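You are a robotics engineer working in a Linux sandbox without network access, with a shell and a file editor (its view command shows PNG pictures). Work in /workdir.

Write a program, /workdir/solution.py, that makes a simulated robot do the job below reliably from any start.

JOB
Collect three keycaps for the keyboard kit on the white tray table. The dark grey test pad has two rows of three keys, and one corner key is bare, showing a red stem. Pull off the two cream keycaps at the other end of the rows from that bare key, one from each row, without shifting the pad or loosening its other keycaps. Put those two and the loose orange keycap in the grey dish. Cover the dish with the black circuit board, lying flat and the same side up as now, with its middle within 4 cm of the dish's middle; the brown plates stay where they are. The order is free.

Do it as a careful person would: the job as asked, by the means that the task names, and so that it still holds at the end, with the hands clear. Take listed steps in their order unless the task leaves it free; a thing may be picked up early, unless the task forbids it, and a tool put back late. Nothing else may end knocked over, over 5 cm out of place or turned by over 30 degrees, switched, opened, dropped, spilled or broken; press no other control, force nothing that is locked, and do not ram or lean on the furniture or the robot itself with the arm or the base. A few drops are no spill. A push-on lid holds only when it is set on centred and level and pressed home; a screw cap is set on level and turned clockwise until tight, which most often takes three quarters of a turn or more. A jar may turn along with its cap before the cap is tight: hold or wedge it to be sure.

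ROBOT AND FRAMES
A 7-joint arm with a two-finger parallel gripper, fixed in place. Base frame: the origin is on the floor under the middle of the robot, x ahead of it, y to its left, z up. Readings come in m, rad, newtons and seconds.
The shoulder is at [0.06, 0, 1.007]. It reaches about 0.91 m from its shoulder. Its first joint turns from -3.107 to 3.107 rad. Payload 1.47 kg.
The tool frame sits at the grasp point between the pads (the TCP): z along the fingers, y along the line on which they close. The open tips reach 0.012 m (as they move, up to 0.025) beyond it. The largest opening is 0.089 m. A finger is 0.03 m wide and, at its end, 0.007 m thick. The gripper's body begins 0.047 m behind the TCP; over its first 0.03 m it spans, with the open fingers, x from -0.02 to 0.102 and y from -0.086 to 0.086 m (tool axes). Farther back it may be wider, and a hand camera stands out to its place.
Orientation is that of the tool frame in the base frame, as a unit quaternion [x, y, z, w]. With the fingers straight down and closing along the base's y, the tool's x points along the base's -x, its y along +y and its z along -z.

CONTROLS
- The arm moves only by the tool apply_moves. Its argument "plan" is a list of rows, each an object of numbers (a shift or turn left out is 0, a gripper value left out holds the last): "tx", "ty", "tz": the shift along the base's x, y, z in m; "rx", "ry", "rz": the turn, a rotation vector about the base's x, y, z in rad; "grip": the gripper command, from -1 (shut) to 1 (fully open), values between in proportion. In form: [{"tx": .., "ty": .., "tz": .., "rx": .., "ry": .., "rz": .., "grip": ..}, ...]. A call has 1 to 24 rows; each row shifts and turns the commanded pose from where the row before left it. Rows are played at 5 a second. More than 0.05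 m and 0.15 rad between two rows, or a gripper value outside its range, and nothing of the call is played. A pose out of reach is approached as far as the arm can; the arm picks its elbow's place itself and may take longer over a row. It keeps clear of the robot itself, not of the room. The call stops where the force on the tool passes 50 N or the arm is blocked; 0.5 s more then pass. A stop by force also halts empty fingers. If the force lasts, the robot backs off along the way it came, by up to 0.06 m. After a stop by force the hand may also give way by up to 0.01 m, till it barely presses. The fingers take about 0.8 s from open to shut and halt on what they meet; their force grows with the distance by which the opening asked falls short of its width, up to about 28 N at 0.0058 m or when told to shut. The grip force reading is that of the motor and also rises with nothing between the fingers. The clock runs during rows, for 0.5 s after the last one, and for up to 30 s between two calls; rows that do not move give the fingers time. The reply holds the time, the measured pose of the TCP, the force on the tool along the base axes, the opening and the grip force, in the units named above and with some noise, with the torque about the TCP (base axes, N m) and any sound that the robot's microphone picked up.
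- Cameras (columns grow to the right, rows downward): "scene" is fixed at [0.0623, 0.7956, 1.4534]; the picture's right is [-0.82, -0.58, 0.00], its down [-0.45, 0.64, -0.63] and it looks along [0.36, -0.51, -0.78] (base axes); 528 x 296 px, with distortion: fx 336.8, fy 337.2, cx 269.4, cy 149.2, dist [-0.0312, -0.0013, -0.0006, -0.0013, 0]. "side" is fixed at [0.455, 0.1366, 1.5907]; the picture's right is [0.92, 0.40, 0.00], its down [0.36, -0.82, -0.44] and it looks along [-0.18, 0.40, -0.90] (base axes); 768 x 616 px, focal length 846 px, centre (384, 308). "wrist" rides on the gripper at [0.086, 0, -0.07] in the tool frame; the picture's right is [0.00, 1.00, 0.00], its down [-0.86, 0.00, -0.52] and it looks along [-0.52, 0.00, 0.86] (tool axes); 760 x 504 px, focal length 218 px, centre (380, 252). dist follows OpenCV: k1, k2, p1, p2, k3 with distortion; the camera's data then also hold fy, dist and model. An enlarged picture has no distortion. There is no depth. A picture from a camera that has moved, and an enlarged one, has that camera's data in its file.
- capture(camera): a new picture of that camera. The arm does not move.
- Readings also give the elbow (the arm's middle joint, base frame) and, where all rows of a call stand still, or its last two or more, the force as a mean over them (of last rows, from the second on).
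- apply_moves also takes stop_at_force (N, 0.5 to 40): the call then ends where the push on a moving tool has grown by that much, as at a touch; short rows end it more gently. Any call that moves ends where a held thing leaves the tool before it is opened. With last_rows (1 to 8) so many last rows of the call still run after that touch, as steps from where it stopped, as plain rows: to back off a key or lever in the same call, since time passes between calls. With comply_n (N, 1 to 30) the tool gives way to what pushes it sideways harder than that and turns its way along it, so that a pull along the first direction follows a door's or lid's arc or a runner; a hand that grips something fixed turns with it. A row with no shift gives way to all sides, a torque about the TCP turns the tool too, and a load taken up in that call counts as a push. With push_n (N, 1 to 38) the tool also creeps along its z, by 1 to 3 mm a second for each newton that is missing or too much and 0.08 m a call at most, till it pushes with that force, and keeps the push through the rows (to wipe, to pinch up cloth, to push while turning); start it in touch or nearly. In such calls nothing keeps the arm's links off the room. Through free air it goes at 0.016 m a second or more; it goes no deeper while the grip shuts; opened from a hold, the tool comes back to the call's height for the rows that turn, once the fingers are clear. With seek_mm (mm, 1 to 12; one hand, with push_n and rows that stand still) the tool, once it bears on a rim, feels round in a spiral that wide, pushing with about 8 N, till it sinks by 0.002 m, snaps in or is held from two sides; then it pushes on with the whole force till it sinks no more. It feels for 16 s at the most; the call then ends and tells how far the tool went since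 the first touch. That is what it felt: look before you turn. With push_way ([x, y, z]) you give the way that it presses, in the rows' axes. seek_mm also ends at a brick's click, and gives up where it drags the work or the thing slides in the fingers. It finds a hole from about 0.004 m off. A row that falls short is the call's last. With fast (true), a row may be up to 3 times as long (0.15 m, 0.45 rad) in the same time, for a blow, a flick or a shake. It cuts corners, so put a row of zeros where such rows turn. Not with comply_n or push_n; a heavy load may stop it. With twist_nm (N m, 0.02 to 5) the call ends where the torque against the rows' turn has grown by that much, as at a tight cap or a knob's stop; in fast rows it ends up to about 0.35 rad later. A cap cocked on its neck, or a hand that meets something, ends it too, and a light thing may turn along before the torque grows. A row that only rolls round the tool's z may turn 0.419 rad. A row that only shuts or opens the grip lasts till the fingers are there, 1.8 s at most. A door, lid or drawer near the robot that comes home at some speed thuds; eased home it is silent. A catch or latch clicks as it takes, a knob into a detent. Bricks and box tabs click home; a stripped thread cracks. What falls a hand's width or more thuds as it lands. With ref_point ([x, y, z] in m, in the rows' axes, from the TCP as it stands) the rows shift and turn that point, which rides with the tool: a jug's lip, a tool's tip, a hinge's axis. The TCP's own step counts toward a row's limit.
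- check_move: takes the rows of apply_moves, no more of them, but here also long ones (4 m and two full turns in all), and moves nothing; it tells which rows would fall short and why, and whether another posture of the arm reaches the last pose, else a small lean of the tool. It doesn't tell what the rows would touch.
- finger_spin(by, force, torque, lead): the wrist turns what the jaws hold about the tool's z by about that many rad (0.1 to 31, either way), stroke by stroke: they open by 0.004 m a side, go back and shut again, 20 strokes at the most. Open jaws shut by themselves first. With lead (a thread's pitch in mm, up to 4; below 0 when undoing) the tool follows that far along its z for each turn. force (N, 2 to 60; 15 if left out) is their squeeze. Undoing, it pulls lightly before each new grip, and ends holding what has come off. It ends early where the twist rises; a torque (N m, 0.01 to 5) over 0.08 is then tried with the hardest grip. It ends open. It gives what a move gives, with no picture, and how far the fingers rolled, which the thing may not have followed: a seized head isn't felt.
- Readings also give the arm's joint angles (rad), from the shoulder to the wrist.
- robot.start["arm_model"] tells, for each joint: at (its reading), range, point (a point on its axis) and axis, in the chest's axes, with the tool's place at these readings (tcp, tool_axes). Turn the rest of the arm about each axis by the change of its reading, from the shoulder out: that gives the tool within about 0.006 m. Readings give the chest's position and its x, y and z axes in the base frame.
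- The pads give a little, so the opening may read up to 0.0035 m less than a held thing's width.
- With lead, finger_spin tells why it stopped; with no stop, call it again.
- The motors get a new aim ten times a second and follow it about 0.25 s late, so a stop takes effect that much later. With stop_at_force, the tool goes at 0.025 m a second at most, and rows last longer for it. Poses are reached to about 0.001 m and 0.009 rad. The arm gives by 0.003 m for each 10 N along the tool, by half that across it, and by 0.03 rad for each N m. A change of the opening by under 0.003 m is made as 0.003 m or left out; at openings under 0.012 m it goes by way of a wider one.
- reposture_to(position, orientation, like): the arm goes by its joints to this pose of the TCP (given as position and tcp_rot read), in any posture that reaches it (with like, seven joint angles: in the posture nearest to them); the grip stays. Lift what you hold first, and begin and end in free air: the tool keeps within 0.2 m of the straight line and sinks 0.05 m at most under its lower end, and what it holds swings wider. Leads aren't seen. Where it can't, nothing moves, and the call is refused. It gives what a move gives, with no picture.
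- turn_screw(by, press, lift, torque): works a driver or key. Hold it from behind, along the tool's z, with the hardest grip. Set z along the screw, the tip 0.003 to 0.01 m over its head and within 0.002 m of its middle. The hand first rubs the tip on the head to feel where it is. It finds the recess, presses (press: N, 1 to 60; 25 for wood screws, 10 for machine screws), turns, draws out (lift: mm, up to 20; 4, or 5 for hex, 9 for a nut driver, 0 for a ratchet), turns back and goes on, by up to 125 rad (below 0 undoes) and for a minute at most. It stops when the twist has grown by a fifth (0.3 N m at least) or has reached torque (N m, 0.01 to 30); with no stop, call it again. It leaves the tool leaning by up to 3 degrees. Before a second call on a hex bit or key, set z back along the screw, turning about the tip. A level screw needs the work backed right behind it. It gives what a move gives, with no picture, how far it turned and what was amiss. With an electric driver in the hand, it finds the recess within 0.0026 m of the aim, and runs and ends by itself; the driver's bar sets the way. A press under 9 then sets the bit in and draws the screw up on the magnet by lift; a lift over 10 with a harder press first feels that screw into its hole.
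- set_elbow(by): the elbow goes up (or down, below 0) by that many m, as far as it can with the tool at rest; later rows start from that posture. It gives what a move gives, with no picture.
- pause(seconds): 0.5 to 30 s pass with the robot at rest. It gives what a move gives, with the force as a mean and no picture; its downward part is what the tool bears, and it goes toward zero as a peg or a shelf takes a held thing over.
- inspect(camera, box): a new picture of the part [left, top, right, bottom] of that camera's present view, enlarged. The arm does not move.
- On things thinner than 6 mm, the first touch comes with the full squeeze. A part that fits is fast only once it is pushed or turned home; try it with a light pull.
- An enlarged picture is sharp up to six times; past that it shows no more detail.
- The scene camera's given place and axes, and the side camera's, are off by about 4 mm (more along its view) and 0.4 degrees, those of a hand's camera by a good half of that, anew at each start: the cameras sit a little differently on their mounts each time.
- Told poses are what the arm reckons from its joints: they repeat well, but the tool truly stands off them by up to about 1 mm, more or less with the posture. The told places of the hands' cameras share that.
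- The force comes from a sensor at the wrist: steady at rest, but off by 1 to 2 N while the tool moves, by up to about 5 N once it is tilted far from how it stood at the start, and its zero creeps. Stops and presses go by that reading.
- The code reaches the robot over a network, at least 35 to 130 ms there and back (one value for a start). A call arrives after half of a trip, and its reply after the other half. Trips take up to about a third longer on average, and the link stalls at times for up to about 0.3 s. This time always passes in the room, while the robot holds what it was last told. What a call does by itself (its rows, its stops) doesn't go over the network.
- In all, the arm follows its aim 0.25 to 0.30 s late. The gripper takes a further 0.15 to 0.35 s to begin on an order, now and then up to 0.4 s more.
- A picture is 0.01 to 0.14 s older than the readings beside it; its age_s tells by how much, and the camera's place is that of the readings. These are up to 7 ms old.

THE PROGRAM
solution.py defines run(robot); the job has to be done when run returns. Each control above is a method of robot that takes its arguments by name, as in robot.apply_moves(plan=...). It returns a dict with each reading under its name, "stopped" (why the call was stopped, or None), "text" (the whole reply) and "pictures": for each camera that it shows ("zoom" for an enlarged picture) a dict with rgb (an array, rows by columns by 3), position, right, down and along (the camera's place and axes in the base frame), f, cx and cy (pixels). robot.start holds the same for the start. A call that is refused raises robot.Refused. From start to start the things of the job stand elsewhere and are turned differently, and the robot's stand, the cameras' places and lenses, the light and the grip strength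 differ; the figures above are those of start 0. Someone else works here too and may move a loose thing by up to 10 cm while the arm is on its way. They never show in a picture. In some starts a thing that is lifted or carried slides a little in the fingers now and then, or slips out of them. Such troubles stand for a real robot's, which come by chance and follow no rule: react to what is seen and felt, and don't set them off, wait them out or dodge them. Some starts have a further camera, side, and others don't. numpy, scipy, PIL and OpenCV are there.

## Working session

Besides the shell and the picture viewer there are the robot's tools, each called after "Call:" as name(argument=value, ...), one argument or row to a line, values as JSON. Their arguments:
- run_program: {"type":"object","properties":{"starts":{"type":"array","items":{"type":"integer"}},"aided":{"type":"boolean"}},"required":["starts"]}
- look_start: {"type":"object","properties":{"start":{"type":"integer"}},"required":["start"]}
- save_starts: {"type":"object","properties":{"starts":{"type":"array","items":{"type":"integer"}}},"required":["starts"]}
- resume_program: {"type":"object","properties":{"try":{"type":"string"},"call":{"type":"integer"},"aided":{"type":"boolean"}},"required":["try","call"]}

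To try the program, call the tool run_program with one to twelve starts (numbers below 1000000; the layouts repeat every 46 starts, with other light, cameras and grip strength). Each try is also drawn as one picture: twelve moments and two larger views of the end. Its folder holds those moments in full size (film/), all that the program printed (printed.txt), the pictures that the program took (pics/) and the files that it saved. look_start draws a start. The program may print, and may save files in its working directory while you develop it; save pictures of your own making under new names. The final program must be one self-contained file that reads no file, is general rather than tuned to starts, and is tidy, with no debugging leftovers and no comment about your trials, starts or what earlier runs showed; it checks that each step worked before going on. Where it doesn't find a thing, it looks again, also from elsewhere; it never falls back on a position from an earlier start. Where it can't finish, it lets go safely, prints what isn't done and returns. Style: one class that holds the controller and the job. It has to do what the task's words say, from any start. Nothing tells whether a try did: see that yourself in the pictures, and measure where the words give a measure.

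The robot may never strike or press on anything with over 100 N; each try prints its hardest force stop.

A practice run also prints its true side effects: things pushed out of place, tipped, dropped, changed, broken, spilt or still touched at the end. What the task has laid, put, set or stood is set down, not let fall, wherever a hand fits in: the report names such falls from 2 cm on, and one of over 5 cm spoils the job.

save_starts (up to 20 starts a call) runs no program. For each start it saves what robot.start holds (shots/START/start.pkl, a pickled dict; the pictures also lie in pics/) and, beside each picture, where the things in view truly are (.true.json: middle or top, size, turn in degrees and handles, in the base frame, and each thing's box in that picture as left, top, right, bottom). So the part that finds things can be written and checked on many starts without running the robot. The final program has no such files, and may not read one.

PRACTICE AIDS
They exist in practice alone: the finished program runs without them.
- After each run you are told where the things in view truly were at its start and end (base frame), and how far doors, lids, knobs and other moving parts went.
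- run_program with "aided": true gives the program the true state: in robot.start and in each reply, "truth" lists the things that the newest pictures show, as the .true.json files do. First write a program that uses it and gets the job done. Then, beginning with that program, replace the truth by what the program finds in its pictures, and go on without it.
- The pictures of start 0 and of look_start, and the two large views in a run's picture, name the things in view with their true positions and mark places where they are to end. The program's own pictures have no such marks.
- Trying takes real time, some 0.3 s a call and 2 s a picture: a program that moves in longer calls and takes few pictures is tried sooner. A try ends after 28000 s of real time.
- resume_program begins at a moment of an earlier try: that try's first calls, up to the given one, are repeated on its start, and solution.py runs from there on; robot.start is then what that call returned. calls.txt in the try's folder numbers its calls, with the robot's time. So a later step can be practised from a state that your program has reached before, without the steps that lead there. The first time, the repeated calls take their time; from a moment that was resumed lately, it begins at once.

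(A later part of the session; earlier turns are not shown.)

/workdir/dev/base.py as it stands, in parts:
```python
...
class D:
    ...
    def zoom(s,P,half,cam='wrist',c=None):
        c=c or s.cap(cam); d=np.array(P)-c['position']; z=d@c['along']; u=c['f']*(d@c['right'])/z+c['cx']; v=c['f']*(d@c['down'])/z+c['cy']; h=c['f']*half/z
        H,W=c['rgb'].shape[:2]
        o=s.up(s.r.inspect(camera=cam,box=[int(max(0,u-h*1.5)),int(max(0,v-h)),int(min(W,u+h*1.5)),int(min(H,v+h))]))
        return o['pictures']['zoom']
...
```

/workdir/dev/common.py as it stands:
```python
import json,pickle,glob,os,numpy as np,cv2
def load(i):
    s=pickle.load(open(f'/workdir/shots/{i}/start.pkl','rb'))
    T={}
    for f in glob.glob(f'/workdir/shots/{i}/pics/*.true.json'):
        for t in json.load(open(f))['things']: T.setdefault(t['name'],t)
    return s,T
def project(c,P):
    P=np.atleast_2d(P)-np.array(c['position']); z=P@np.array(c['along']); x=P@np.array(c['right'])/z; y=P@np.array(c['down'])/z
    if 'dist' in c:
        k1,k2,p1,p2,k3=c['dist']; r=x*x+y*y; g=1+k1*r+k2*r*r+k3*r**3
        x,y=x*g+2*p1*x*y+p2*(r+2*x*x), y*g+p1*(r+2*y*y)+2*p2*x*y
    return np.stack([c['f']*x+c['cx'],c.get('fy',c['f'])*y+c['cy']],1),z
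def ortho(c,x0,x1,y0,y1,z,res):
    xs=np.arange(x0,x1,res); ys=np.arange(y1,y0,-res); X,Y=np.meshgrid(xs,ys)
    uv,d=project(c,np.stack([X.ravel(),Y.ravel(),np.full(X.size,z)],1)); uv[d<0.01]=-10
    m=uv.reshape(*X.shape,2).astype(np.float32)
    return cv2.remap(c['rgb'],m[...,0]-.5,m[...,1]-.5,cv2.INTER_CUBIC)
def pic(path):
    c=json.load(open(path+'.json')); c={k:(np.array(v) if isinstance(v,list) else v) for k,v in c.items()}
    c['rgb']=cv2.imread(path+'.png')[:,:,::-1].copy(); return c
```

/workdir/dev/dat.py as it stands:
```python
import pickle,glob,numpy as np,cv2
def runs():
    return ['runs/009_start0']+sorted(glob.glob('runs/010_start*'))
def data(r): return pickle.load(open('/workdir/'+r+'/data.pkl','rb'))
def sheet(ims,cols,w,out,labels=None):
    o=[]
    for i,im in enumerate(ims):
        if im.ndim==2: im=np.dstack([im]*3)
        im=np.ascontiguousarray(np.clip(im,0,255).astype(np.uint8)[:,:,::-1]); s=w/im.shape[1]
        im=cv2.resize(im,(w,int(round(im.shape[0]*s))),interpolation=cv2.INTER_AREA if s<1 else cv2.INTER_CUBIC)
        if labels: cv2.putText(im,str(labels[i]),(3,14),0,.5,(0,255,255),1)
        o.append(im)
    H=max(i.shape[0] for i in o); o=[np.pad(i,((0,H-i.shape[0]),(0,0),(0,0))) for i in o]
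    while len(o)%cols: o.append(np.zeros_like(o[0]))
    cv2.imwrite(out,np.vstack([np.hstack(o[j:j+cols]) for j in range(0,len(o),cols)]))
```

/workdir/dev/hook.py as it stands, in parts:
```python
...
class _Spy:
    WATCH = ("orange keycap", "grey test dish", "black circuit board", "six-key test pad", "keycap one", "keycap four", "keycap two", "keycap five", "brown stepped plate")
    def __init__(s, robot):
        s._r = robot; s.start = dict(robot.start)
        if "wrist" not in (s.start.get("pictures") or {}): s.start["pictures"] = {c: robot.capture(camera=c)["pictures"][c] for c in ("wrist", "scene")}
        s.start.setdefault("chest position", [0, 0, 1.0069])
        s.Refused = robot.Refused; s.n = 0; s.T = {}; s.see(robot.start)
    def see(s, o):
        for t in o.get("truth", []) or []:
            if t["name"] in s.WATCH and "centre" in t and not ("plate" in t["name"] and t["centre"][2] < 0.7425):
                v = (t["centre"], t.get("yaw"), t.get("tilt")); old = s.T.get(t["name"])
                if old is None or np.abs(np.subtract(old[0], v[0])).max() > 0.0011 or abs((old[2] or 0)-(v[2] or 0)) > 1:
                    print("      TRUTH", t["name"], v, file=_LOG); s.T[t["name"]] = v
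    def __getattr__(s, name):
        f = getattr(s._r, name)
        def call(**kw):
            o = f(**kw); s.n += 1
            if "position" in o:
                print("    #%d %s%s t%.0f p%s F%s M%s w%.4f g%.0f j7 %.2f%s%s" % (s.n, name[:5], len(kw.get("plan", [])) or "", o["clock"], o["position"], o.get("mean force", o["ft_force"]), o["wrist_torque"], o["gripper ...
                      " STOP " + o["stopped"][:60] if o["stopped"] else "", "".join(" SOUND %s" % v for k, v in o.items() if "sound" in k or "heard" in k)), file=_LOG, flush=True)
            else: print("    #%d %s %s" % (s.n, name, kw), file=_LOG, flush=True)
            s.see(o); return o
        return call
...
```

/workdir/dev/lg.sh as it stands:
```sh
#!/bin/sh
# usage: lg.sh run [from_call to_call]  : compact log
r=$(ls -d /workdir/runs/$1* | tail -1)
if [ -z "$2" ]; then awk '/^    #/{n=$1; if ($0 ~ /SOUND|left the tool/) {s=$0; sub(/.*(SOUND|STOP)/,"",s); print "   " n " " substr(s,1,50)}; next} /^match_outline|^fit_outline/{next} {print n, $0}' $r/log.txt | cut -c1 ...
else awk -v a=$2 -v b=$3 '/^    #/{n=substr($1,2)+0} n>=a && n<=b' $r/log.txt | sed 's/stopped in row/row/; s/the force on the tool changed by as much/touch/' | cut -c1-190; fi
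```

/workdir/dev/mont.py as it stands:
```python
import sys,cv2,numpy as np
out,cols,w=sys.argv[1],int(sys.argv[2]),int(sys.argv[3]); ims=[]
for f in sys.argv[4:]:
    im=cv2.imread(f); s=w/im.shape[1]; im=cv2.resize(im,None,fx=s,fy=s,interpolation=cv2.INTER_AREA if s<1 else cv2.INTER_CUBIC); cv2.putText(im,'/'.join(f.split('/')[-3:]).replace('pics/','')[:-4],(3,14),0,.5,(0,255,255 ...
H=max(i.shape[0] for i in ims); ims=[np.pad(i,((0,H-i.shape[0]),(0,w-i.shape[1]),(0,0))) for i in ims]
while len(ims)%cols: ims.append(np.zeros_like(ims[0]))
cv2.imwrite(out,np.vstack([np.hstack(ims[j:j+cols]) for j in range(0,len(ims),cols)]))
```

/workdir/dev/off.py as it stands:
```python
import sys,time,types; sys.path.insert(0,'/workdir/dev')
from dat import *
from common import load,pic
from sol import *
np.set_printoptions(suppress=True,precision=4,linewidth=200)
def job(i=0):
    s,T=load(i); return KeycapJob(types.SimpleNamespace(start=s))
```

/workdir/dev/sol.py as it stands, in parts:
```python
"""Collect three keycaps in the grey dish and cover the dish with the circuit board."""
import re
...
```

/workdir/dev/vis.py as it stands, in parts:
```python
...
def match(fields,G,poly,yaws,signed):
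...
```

```bash
cd /workdir; sed -i 's|^r=.*|r=/workdir/runs/$1; [ -d $r ] \|\| r=$(ls -d /workdir/runs/$1* \| tail -1)|' dev/lg.sh; sh dev/lg.sh 052_start2 | grep -v "TRUTH \(grey\|black\|brown\|orange\|keycap two\|keycap five\|keycap four\)" | awk '/put_in_dish/{f++} f==1' | head -42 | cut -c1-170
```

```text
#85 put_in_dish -> True
#89 track_dish -> 0.0015
#89 spot_caps -> ((0.8936,[0.4291, 0.5171, 0.7487],A(5.0,tilt 180.0)))
#89 find_dish -> True
#92 track_pad -> True
#92 capped_ends -> ([-0.019, 0.0095])
#92 choose_key -> [-0.019, 0.0095]
#95 track_pad -> True
#98 lower_to_keys -> [0.4931, 0.4362, 0.7651]
#100       TRUTH six-key test pad ([0.52, 0.452, 0.751], -1.0, 0)
#100 pinch_cap -> True
#101       TRUTH keycap one ([0.5, 0.436, 0.77], 0.0, 0)
#103       TRUTH keycap one ([0.5, 0.436, 0.772], 0.0, 0)
#104 draw_cap_off -> True
   #105  stopped in row 5: the held thing left the tool; t
#105       TRUTH keycap one ([0.487, 0.436, 0.764], 0.0, 23)
#105 pull_cap -> False
#109 track_dish -> 0.0000
#109 spot_caps -> ((0.8879,[0.4291, 0.5171, 0.7487],A(5.0,tilt 180.0)))
#109 find_dish -> True
#112 track_pad -> True
#112 capped_ends -> ()
#114 spot_orange -> [0.4122, 0.3914, 0.7462]
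#118 measure_cap -> ([0.4122, 0.3859, 0.7447],A(25.0,tilt 180.0))
#118 plan_grasp -> ([0.4113, 0.3877, 0.7447],A(115.0,tilt 0.0),0.0260)
#122 measure_cap -> ([0.4122, 0.3829, 0.7476],A(-156.0,tilt 150.0))
#126 touch_down -> 0.0006
#129 pick_cap -> True
#129 plan_release -> ([0.4156, 0.4781, 0.7582],A(90.0,tilt 0.0))
#130 carry -> True
#131 track_dish -> 0.0051
#133 touch_down -> 0.0004
```

```bash
cd /workdir; sh dev/lg.sh 052_start2 | grep -v "TRUTH \(grey\|black\|brown\|orange\|keycap two\|keycap five\|keycap four\)" | awk '{n=substr($1,2)+0} n>=134 && n<=185' | cut -c1-200 | uniq -f1; cd runs/052_start2/pics; for n in $(ls *zoom.png | awk -F_ '$1>150 && $1<215' | head -6); do echo $n; done; python3 /workdir/dev/mont.py /tmp/m.png 3 500 $(ls *zoom.png | awk -F_ '$1>165 && $1<215' | head -6)
```

```text
#135 put_in_dish -> True
#139 track_dish -> 0.0032
#139 spot_caps -> ((0.9615,[0.4276, 0.5156, 0.7487],A(0.0,tilt 180.0)),(0.9215,[0.4156, 0.4781, 0.7487],A(0.0,tilt 180.0)))
#139 find_dish -> True
#141 spot_orange -> [0.4165, 0.4814, 0.7462]
#143 spot_caps -> ((0.8883,[0.4887, 0.4373, 0.761],A(0.0,tilt 180.0)),(0.7552,[0.4872, 0.4193, 0.7607],A(0.0,tilt 180.0)))
#146 measure_cap -> ([0.4892, 0.4368, 0.7611],A(0.0,tilt 180.0))
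#146 plan_grasp -> ([0.4892, 0.4368, 0.7611],A(180.0,tilt 0.0),0.0260)
#149 measure_cap -> ([0.4887, 0.4368, 0.7644],A(-96.0,tilt 25.0))
#152 touch_down -> 0.0068
#152 pick_cap -> False
#153       TRUTH keycap one ([0.487, 0.418, 0.764], 3.0, 23)
#153       TRUTH six-key test pad ([0.517, 0.436, 0.751], 3.0, 0)
#156 track_dish -> 0.0015
#156 spot_caps -> ((0.9219,[0.4186, 0.4796, 0.7487],A(0.0,tilt 180.0)),(0.8960,[0.4306, 0.5171, 0.7487],A(5.0,tilt 180.0)))
#156 find_dish -> True
#158 spot_orange -> [0.4152, 0.4823, 0.7462]
#160 spot_caps -> ((0.8663,[0.5391, 0.4228, 0.7614],A(5.0,tilt 180.0)),(0.8584,[0.5211, 0.4018, 0.761],A(5.0,tilt 180.0)),(0.8552,[0.5376, 0.4048, 0.7611],A(5.0,tilt 180.
#163 measure_cap -> ([0.5401, 0.4223, 0.7657],A(5.0,tilt 180.0))
#163 plan_grasp -> ([0.5482, 0.4166, 0.7657],A(145.0,tilt 0.0),0.0334)
#166 measure_cap -> ([0.5436, 0.4188, 0.7719],A(-161.8,tilt 125.0))
   #171  click
#172 touch_down -> 0.0053
   #175  pop
#175 pick_cap -> True
#175 plan_release -> ([0.3916, 0.5186, 0.7582],A(180.0,tilt 0.0))
#176 carry -> True
#177 track_dish -> 0.0000
#179 touch_down -> 0.0059
#181 put_in_dish -> True
#185 track_dish -> 0.0000
#185 spot_caps -> ((0.9271,[0.4186, 0.4796, 0.7487],A(0.0,tilt 180.0)),(0.8961,[0.4306, 0.5171, 0.7487],A(5.0,tilt 180.0)),(0.8234,[0.3826, 0.5186, 0.7487],A(40.0,tilt 18
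#185 find_dish -> True
167_zoom.png
172_zoom.png
176_zoom.png
179_zoom.png
187_zoom.png
191_zoom.png
```

View /tmp/m.png

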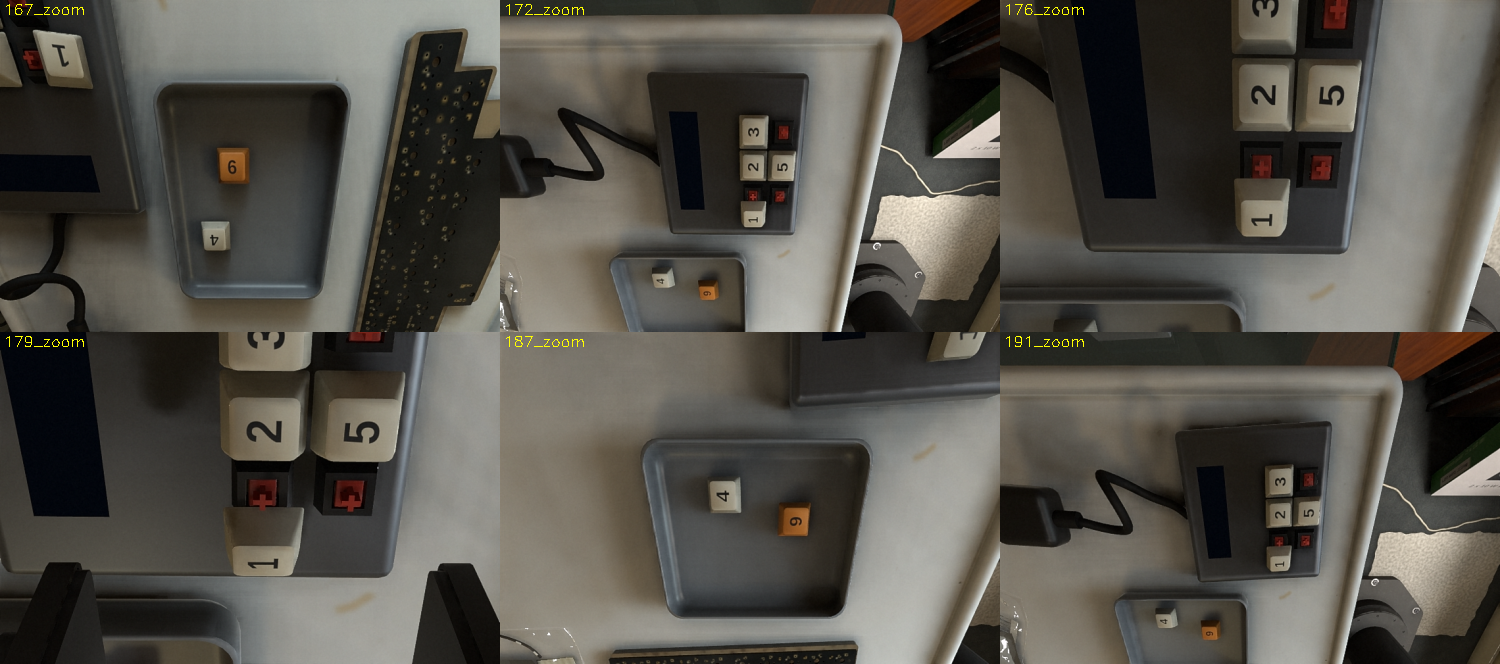

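```bash
cd /workdir; for r in 3 14; do sh dev/lg.sh 052_start$r | awk '/lift_board/{f=1} f' | grep "TRUTH b\|TRUTH grey\|measure_board\|track_plates\|drag_board\|left the" | uniq -f1 | sed 's/TRUTH//; s/ circuit board//; s/ stepped plate//; s/  */ /g' | head -30 | cut -c1-100; echo; done; sh dev/lg.sh 052_start3 | grep -m1 drag_board
```

```text
#185 black ([0.333, 0.568, 0.768], -91.0, 1)
#186 black ([0.462, 0.555, 0.767], -93.0, 0)
#188 black ([0.336, 0.569, 0.769], -91.0, 0)
 #190 stopped in row 5: the held thing left the tool; t
#190 black ([0.378, 0.561, 0.754], -93.0, 10)
#196 measure_board -> (view,([0.3762, 0.56, 0.7538],A(89.7,tilt 10.5)))
#196 track_plates -> ([0.3379, 0.5676, 0.7459],A(91.2,tilt 0.0))
#201 black ([0.371, 0.562, 0.753], -92.0, 9)
#201 drag_board -> None
#207 measure_board -> (view,([0.3689, 0.5623, 0.7535],A(90.1,tilt 8.7)))
#207 track_plates -> ([0.3369, 0.5696, 0.7459],A(91.2,tilt 0.0))
#212 black ([0.37, 0.562, 0.747], -92.0, 0)
#212 drag_board -> None
#218 measure_board -> (view,([0.3683, 0.5623, 0.7475],A(89.7,tilt 0.4)))
#218 track_plates -> ([0.3369, 0.5696, 0.7459],A(91.2,tilt 0.0))
#223 black ([0.346, 0.566, 0.747], -92.0, 0)
#223 brown ([0.326, 0.568, 0.744], -92.0, 0)
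#223 drag_board -> None
#229 measure_board -> (view,([0.3448, 0.5667, 0.7473],A(89.8,tilt 0.7)))
#229 track_plates -> ([0.3239, 0.5716, 0.7459],A(90.2,tilt 0.0))
#234 black ([0.332, 0.568, 0.747], -95.0, 0)
#234 brown ([0.312, 0.571, 0.744], -94.0, 0)
#234 drag_board -> None
#240 measure_board -> (view,([0.33, 0.5686, 0.7472],A(87.0,tilt 0.9)))
#240 track_plates -> ([0.3239, 0.5716, 0.7459],A(90.2,tilt 0.0))
#245 drag_board -> None
#251 measure_board -> (view,([0.3294, 0.5695, 0.7472],A(86.6,tilt 0.7)))
#251 track_plates -> ([0.3239, 0.5716, 0.7459],A(90.2,tilt 0.0))
#256 black ([0.331, 0.57, 0.747], -96.0, 0)
#256 drag_board -> None

#156 black ([0.233, 0.517, 0.769], -90.0, 0)
#157 black ([0.381, 0.589, 0.767], -92.0, 0)
#159 black ([0.237, 0.52, 0.768], -90.0, 0)
 #161 stopped in row 7: the held thing left the tool; t
#161 black ([0.316, 0.557, 0.756], -91.0, 14)
#167 measure_board -> (view,([0.3145, 0.5556, 0.7565],A(91.5,tilt 15.0)))
#167 track_plates -> ([0.2415, 0.5191, 0.7461],A(93.3,tilt 0.0))
#172 black ([0.305, 0.554, 0.753], -86.0, 16)
#172 brown ([0.215, 0.505, 0.744], -91.0, 0)
#172 drag_board -> None
#178 measure_board -> (None,([0.2305, 0.5175, 0.7565],A(93.3,tilt 0.0)))
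#184 measure_board -> (view,([0.3036, 0.5522, 0.7533],A(95.8,tilt 17.3)))
#184 track_plates -> ([0.2415, 0.5191, 0.7461],A(93.3,tilt 0.0))
#188 black ([0.305, 0.554, 0.753], -86.0, 18)
#189 black ([0.297, 0.549, 0.751], -87.0, 16)
#189 brown ([0.211, 0.504, 0.744], -91.0, 0)
#189 drag_board -> None
#195 measure_board -> (None,([0.23, 0.5199, 0.7533],A(93.3,tilt 0.0)))
#201 measure_board -> (view,([0.2953, 0.5485, 0.7531],A(95.2,tilt 15.7)))
#201 track_plates -> ([0.2415, 0.5191, 0.7461],A(93.3,tilt 0.0))
#206 black ([0.29, 0.545, 0.75], -89.0, 14)
#206 drag_board -> None
#212 measure_board -> (None,([0.2303, 0.5194, 0.7531],A(93.3,tilt 0.0)))
#218 measure_board -> (view,([0.2876, 0.544, 0.7516],A(92.9,tilt 13.7)))
#218 track_plates -> ([0.2415, 0.5191, 0.7461],A(93.3,tilt 0.0))
#223 black ([0.29, 0.544, 0.741], -91.0, 0)
#223 grey test dish ([0.374, 0.587, 0.749], -89.0, 0)
#223 drag_board -> None
#229 measure_board -> (None,([0.2307, 0.5183, 0.7516],A(93.3,tilt 0.0)))
#235 measure_board -> (view,([0.2885, 0.5421, 0.744],A(91.4,tilt 3.6)))

#201 drag_board -> None
```

```bash
cd /workdir; for r in 3 14; do sh dev/lg.sh 052_start$r | grep -m3 "fit_pad\|touch_down"| cut -c1-160;  sh dev/lg.sh 052_start$r | grep "dish_shows"; done; grep -n "^ *\(186\|187\|188\|189\|190\|191\)" runs/052_start3/calls.txt | cut -c1-120; cd dev; cat > t5.py <<'E'
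from off import *
import glob,re
for run,n,d,b in (('052_start3',187,(0.455,0.55,90),(0.460,0.554,0.7676,89.5)),('052_start14',158,(0.372,0.582,92),(0.379,0.588,0.7676,90.5))):
    L=[l for l in open(f'/workdir/runs/{run}/log.txt') if re.match(r'    #%d '%n,l)]; print(L[0].strip())
    F=sorted(glob.glob(f'/workdir/runs/{run}/pics/*zoom.json'))
    import json
    for f in F:
        c=json.load(open(f))
        if abs(c['position'][2]-0.852)<0.004 and abs(c['position'][0]-b[0])<0.02: print(f,c['position'])
E
python3 t5.py
```

```text
#14 fit_pad -> (0.0001,([0.5693, 0.4748, 0.7674],A(0.2,tilt 0.4)),[-0.001, -0.0005, -0.0002, -0.0018, -0.0045, -0.0012])
#19 touch_down -> 0.0018
#33 touch_down -> -0.0006
#187 dish_shows_under_board -> False
#14 fit_pad -> (0.0001,([0.4693, 0.4242, 0.7714],A(0.3,tilt 0.2)),[0.0009, 0.0008, 0.0005, -0.0027, -0.0089, -0.0019])
#19 touch_down -> -0.0017
#33 touch_down -> -0.0001
#158 dish_shows_under_board -> False
186:186 280.3 s apply_moves
187:187 280.3 s inspect
188:188 282.6 s apply_moves
189:189 282.7 s capture
190:190 284.3 s apply_moves
191:191 286.4 s apply_moves
#187 inspect {'camera': 'wrist', 'box': [203, 55, 593, 385]}
/workdir/runs/052_start3/pics/220_zoom.json [0.455, 0.4709, 0.8525]
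#158 inspect {'camera': 'wrist', 'box': [202, 55, 593, 384]}
/workdir/runs/052_start14/pics/189_zoom.json [0.3769, 0.504, 0.8522]
```

```bash
cd /workdir; wc -l dev/sol.py dev/hook.py; sed -n 1,330p dev/sol.py
```

```text
 1486 dev/sol.py
   53 dev/hook.py
 1539 total
"""Collect three keycaps in the grey dish and cover the dish with the circuit board."""
import re

import cv2
import numpy as np
from scipy.ndimage import gaussian_filter, gaussian_filter1d
from scipy.optimize import least_squares, minimize
from scipy.spatial.transform import Rotation

UP = np.array([0.0, 0.0, 1.0])
FINGERS_DOWN = Rotation.from_quat([0, 1, 0, 0])
FULL_OPENING = 0.0888
FINGER_WIDTH, FINGER_THICKNESS = 0.030, 0.007

# Shapes in metres, each in its own frame. Heights count from the tray's floor.
TRAY_HALF, TRAY_RIM_WIDTH, TRAY_RIM_HEIGHT = np.array([0.190, 0.245]), 0.012, 0.015
DISH_HALF, DISH_WALL, DISH_HEIGHT, DISH_FLOOR = np.array([0.056, 0.046]), 0.007, 0.018, 0.004
BOARD_WIDTH, BOARD_THICKNESS, BOARD_HEIGHT = 0.076, 0.0016, 0.0076
BOARD_OUTLINE = np.array([
    (93.3, -38), (93.3, -20.3), (89, -20.3), (89, -0.5), (79.8, -0.5), (79.8, 18.3), (51, 18.3),
    (51, 38), (-66, 38), (-66, 18.8), (-51.7, 11.5), (-51.7, -0.3), (-79.5, -0.3),
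    (-79.5, -19.5), (-93.3, -19.5), (-93.3, -38)]) / 1000
PLATES_HALF, PLATES_HEIGHT = np.array([0.095, 0.043]), 0.006
PLATES_OUTLINE = np.array([(92.5, -41.5), (92.5, 22.3), (49.5, 22.3), (49.5, 42), (-68.5, 42),
                           (-68.5, 1.8), (-95.5, 1.8), (-95.5, -41.5)]) / 1000
CAP_WIDTH, CAP_TOP_WIDTH, CAP_HEIGHT = 0.018, 0.014, 0.009
CAP_CORNERS = np.array([(x * width, y * width, z) for width, z in (
    (CAP_WIDTH, -CAP_HEIGHT), (CAP_TOP_WIDTH, CAP_HEIGHT)) for x, y in ((1, 1), (-1, 1), (-1, -1), (1, -1))]) / 2
CAP_FACES = np.array([(3, 2, 1, 0), (4, 5, 6, 7), (0, 1, 5, 4), (1, 2, 6, 5), (2, 3, 7, 6), (3, 0, 4, 7)])
CAP_TURNS = Rotation.from_euler("zxz", [(0, tilt, yaw) for tilt in (0, 180) for yaw in range(0, 90, 5)] + [
    (roll, tilt, yaw) for roll in (0, 22, 45, 68) for tilt in (25, 50, 75, 102, 125, 150)
    for yaw in range(0, 360, 12)], degrees=True).as_matrix()

# The pad's frame lies amid the key tops, with x along the rows towards the bare key.
KEY_PITCH, KEY_HEIGHT, PAD_HEIGHT = 0.01905, 0.0135, 0.0165
PAD_HALF, PAD_MIDDLE = np.array([0.05, 0.05]), np.array([0.0, 0.0255, 0.0])
END_KEYS = np.array([(-1, -0.5), (-1, 0.5)]) * KEY_PITCH
OTHER_KEYS = np.array([(0, -0.5), (0, 0.5), (1, 0.5)]) * KEY_PITCH
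BARE_KEY, KEYS_HALF = np.array([1, -0.5]) * KEY_PITCH, np.array([1.5, 1]) * KEY_PITCH
LOOSE_RISE, LEAN = 0.002, np.radians(28)
LEAD_MIDDLE, LEAD_HALF, LEAD_HEIGHT = np.array([0.005, 0.14, 0.0]), np.array([0.03, 0.06]), 0.052


class KeycapJob:
    """The controller, the vision and the steps of the job."""

    def __init__(self, robot):
        self.robot = robot
        self.reading = robot.start
        wrist = self.as_view(robot.start["pictures"]["wrist"])
        self.mount = (self.rotation.inv().apply(wrist["position"] - self.position),
                      self.rotation.inv().as_matrix() @ self.view_axes(wrist))
        self.lens = {key: wrist[key] for key in ("f", "cx", "cy")}
        self.picture_size = wrist["rgb"].shape[1::-1]
        self.camera_fix = np.zeros(6)
        self.level = None
        self.tray = self.plates = self.board = self.dish = self.dish_home = self.pad = None
        self.grasp = self.free_force = None
        self.capped, self.pad_is_whole, self.loose_caps = list(END_KEYS), True, 0
        self.asked = FULL_OPENING
        self.in_dish, self.losses = [], []

    # ------------------------------------------------------------------ geometry

    @staticmethod
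    def wrap(angle, period=2 * np.pi):
        return (angle + period / 2) % period - period / 2

    @staticmethod
    def yawed(angle):
        cos, sin = np.cos(angle), np.sin(angle)
        return np.array([[cos, -sin, 0], [sin, cos, 0], [0, 0, 1]])

    @staticmethod
    def yaw_of(axes):
        return np.arctan2(axes[1, 0], axes[0, 0])

    @staticmethod
    def tilt_of(axes):
        return np.arccos(np.clip(axes[2, 2], -1, 1))

    @staticmethod
    def lifted(points, height=0.0):
        """Plane points with a third coordinate."""
        points = np.asarray(points, float)[..., :2]
        return np.concatenate([points, np.full(points.shape[:-1] + (1,), height)], -1)

    @staticmethod
    def rounded_box(half, radius):
        corners = []
        for quarter, sign in enumerate([(1, 1), (-1, 1), (-1, -1), (1, -1)]):
            angle = (quarter + np.linspace(0, 1, 4)) * np.pi / 2
            corners.append((half - radius) * sign + radius * np.c_[np.cos(angle), np.sin(angle)])
        return np.vstack(corners)

    @staticmethod
    def along_outline(outline, spacing):
        """Evenly spread points of an anticlockwise polygon and their outward normals."""
        points, normals = [], []
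        for start, end in zip(outline, np.roll(outline, -1, 0)):
            side, length = end - start, np.linalg.norm(end - start)
            count = max(1, round(length / spacing))
            points.append(start + (np.arange(count)[:, None] + 0.5) / count * side)
            normals.append(np.tile([side[1] / length, -side[0] / length], (count, 1)))
        return np.vstack(points), np.vstack(normals)

    @staticmethod
    def box_distance(points, pose, half):
        """Distance from a rectangle as seen from above, negative inside it."""
        beyond = np.abs((points[..., :2] - pose[0][:2]) @ pose[1][:2, :2]) - half
        return np.linalg.norm(np.maximum(beyond, 0), axis=-1) + np.minimum(beyond.max(-1), 0)

    @staticmethod
    def grid(middle, half, spacing, axes=np.eye(3)):
        steps = np.arange(-round(half / spacing), round(half / spacing) + 1) * spacing
        return middle + steps[None, :, None] * axes[:, 0] + steps[:, None, None] * axes[:, 1]

    @staticmethod
    def tip_reach(opening):
        """How far the fingertips stand beyond the TCP; they swing on links."""
        return np.sqrt(0.055 ** 2 - (opening / 2 - 0.009) ** 2) - 0.030039

    # -------------------------------------------------------------------- motion

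    @property
    def position(self):
        return np.array(self.reading["position"])

    @property
    def rotation(self):
        return Rotation.from_quat(self.reading["tcp_rot"])

    @property
    def opening(self):
        return self.reading["gripper_width"]

    @property
    def heading(self):
        return self.yaw_of((self.rotation * FINGERS_DOWN.inv()).as_matrix())

    @property
    def tips(self):
        return self.position + self.rotation.apply(UP) * self.tip_reach(self.opening)

    @property
    def holding(self):
        return self.opening > self.asked + 0.0008 and self.reading["gripper_force"] > 1.5

    @staticmethod
    def tool(axes):
        """Fingers down on a frame and closing along its y; the camera is on its -x side."""
        return Rotation.from_matrix(axes) * FINGERS_DOWN

    @staticmethod
    def row(shift=(0, 0, 0), turn=(0, 0, 0)):
        return dict(zip(("tx", "ty", "tz", "rx", "ry", "rz"), map(float, (*shift, *turn))))

    def take(self, reading):
        """Keep a reply, and count the caps that are heard to spring off or back on."""
        self.reading = reading
        for sound in re.findall("pop|snap", str(reading.get("heard"))):
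            self.loose_caps += 1 if sound == "pop" else -1

    def play(self, rows, **options):
        """Play any number of rows. Returns why they were stopped, or None."""
        for first in range(0, len(rows), 24):
            self.take(self.robot.apply_moves(plan=rows[first:first + 24], **options))
            if self.reading["stopped"]:
                break
        return self.reading["stopped"]

    def set_opening(self, opening):
        command = float(np.clip(2 * opening / FULL_OPENING - 1, -1, 1))
        self.asked = opening
        self.play([{"grip": command}, self.row()])

    def force(self):
        """The mean force on the resting tool."""
        self.take(self.robot.pause(seconds=0.5))
        return np.array(self.reading["mean force"])

    def overreach(self, position, pointing=-UP, margin=0.008):
        """How far a place lies beyond what the arm reaches with its fingers pointing so."""
        to_shoulder = self.shoulder() - position + 0.247 * pointing
        along = to_shoulder @ pointing
        return np.hypot(along, np.linalg.norm(to_shoulder - along * pointing) - 0.076) - 0.6488 + margin

    def shoulder(self):
        return np.array(self.robot.start["chest position"]) + [0.06, 0, 0]

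    def within_reach(self, position):
        outward = self.lifted(position - self.shoulder())
        return position - outward / np.linalg.norm(outward) * max(self.overreach(position, margin=0.02), 0)

    def wrist_turn(self, position, heading):
        """The turn to a heading that keeps the last joint in its range, and what it costs."""
        before, after = (np.arctan2(*(place - self.shoulder())[1::-1])
                         for place in (self.position, position))
        joint = self.reading["joint angles"][6] + self.wrap(after - before)
        turns = self.wrap(heading - self.heading) + 2 * np.pi * np.arange(-1, 2)
        costs = np.abs(turns) + 60 * np.maximum(np.abs(joint - turns) - 2.85, 0)
        return turns[np.argmin(costs)], costs.min()

    def easiest(self, position, axes, count=2):
        """Of a frame's equivalent turns about its z, the one the wrist takes most easily."""
        choices = [axes @ self.yawed(2 * np.pi * k / count) for k in range(count)]
        return min(choices, key=lambda choice: self.wrist_turn(position, self.yaw_of(choice))[1])

    def move(self, position, rotation=None, step=0.04, tolerance=0.003, guarded=False):
        """Go straight to a pose. Returns whether it was reached with no touch and nothing lost."""
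        rotation = self.rotation if rotation is None else rotation
        heading = self.yaw_of((rotation * FINGERS_DOWN.inv()).as_matrix())
        held, free = self.holding, np.array(self.reading["ft_force"])
        for attempt in range(4):
            shift, change = position - self.position, rotation * self.rotation.inv()
            slack = tolerance if attempt < 2 else max(tolerance, 0.0015)
            if np.linalg.norm(shift) < slack and change.magnitude() < max(4 * slack, 0.01):
                return True
            turn = (self.wrist_turn(position, heading)[0] if change.magnitude() > 0.05
                    else self.wrap(heading - self.heading))
            lean = (Rotation.from_rotvec(-turn * UP) * change).as_rotvec()
            count = int(max(np.linalg.norm(shift) / step,
                            (abs(turn) + np.linalg.norm(lean)) / 0.14)) + 1
            path = [Rotation.from_rotvec(turn * part * UP) * Rotation.from_rotvec(lean * part)
                    for part in np.linspace(0, 1, count + 1)]
            stop = self.play([self.row(shift / count, (after * before.inv()).as_rotvec())
                              for before, after in zip(path, path[1:])] + [self.row()],
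                             **({"stop_at_force": 4.0} if guarded else {}))
            if self.met_something(stop) or (held and not self.holding):
                return False
            if (free - self.reading["ft_force"]) @ shift > 5 * np.linalg.norm(shift):
                return False
        return (np.linalg.norm(position - self.position) < 0.004
                and (rotation * self.rotation.inv()).magnitude() < 0.04)

    @staticmethod
    def met_something(stop):
        return bool(stop) and "left the tool" not in stop

    def pivot(self, point, turn, shift, count):
        """Turn the tool about a point and shift it, in several rows."""
        arm, step, rows = point - self.position, Rotation.from_rotvec(turn / count), []
        for _ in range(count):
            rows.append(self.row(arm - step.apply(arm) + shift / count, turn / count))
            arm = step.apply(arm)
        self.play(rows)

    def travel(self, position, rotation):
        """Go to a pose with an empty hand: up first, and over everything on the tray."""
        height = max(self.level + 0.085, position[2])
        if self.position[2] < self.level + 0.08:
            self.move(self.within_reach(self.lifted(self.position, self.level + 0.085)))
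        arrived = self.move(self.within_reach(self.lifted(position, height)), rotation)
        return self.move(position, rotation) if position[2] < height else arrived

    def feel(self, direction, distance, step, force=3.0):
        """Advance until something is touched. Returns whether it was."""
        goal = self.position @ direction + distance
        for attempt in range(4):
            left = goal - self.position @ direction
            if left < step:
                break
            count = int(np.ceil(left / step))
            stop = self.play([self.row(direction * left / count)] * count, stop_at_force=force)
            if self.met_something(stop):
                return True
            if not stop:
                break
        return False

    def touch_down(self, surface, normal=UP, doubt=0.004):
        """Lower the tips onto a surface. Returns how far above it they met something."""
        if not self.feel(-normal, (self.tips - surface) @ normal - doubt, 0.002):
            self.feel(-normal, 2 * doubt + 0.001, 0.0006)
        return (self.tips - surface) @ normal

    def feel_height(self, spot, axes):
        """Touch a surface with shut fingers. Returns how much higher it lies than thought."""
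        normal, error = axes[:, 2], 0.0
        self.set_opening(0)
        if self.travel(spot + (0.025 + self.tip_reach(0)) * normal, self.tool(self.easiest(spot, axes))):
            error = self.touch_down(spot, normal, 0.006) + 0.0002
            self.move(self.position + 0.03 * normal)
        self.set_opening(0.06)
        return error if abs(error) < 0.006 else 0.0

    # ------------------------------------------------------------------ pictures

    @staticmethod
    def as_view(picture):
        view = {key: np.array(value) if isinstance(value, (list, tuple)) else value
                for key, value in picture.items()}
        view["clear"] = np.ones(view["rgb"].shape[:2], np.uint8)
        return view

    @staticmethod
    def view_axes(view):
        return np.array([view["right"], view["down"], view["along"]]).T

    def corrected(self, view, fix):
        """A view with its camera shifted and turned, in the camera's own axes."""
        axes = self.view_axes(view)
        right, down, along = (axes @ Rotation.from_rotvec(fix[3:]).as_matrix()).T
        return dict(view, position=view["position"] + axes @ fix[:3],
                    right=right, down=down, along=along)

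    def project(self, view, points):
        local = (points - view["position"]) @ self.view_axes(view)
        x, y = np.moveaxis(local[..., :2] / np.maximum(local[..., 2:], 0.005), -1, 0)
        if view.get("dist") is not None:
            k1, k2, p1, p2, k3 = view["dist"]
            square = np.minimum(x * x + y * y, 2.0)
            gain = 1 + k1 * square + k2 * square ** 2 + k3 * square ** 3
            x, y = (x * gain + 2 * p1 * x * y + p2 * (square + 2 * x * x),
                    y * gain + 2 * p2 * x * y + p1 * (square + 2 * y * y))
        return np.stack([view["f"] * x + view["cx"], view.get("fy", view["f"]) * y + view["cy"]], -1)

    def onto_plane(self, view, pixels, pose):
        """Where the rays through pixels of an undistorted view meet a frame's xy plane."""
        rays = self.lifted((pixels - [view["cx"], view["cy"]]) / view["f"], 1.0)
        rays, eye = rays @ self.view_axes(view).T @ pose[1], (view["position"] - pose[0]) @ pose[1]
        return eye[..., :2] - rays[..., :2] * eye[..., 2:] / rays[..., 2:]

    def sample(self, view, points):
        """The colours at a table of points, and which of the points the view shows."""
        image = view["rgb"].astype(np.float32)
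        pixels = (self.project(view, points) - 0.5).astype(np.float32)
        stride = np.median(np.linalg.norm(np.diff(pixels, axis=1), axis=-1))
        if stride > 1.3:
            image = cv2.GaussianBlur(image, (0, 0), 0.4 * min(stride, 4))
```

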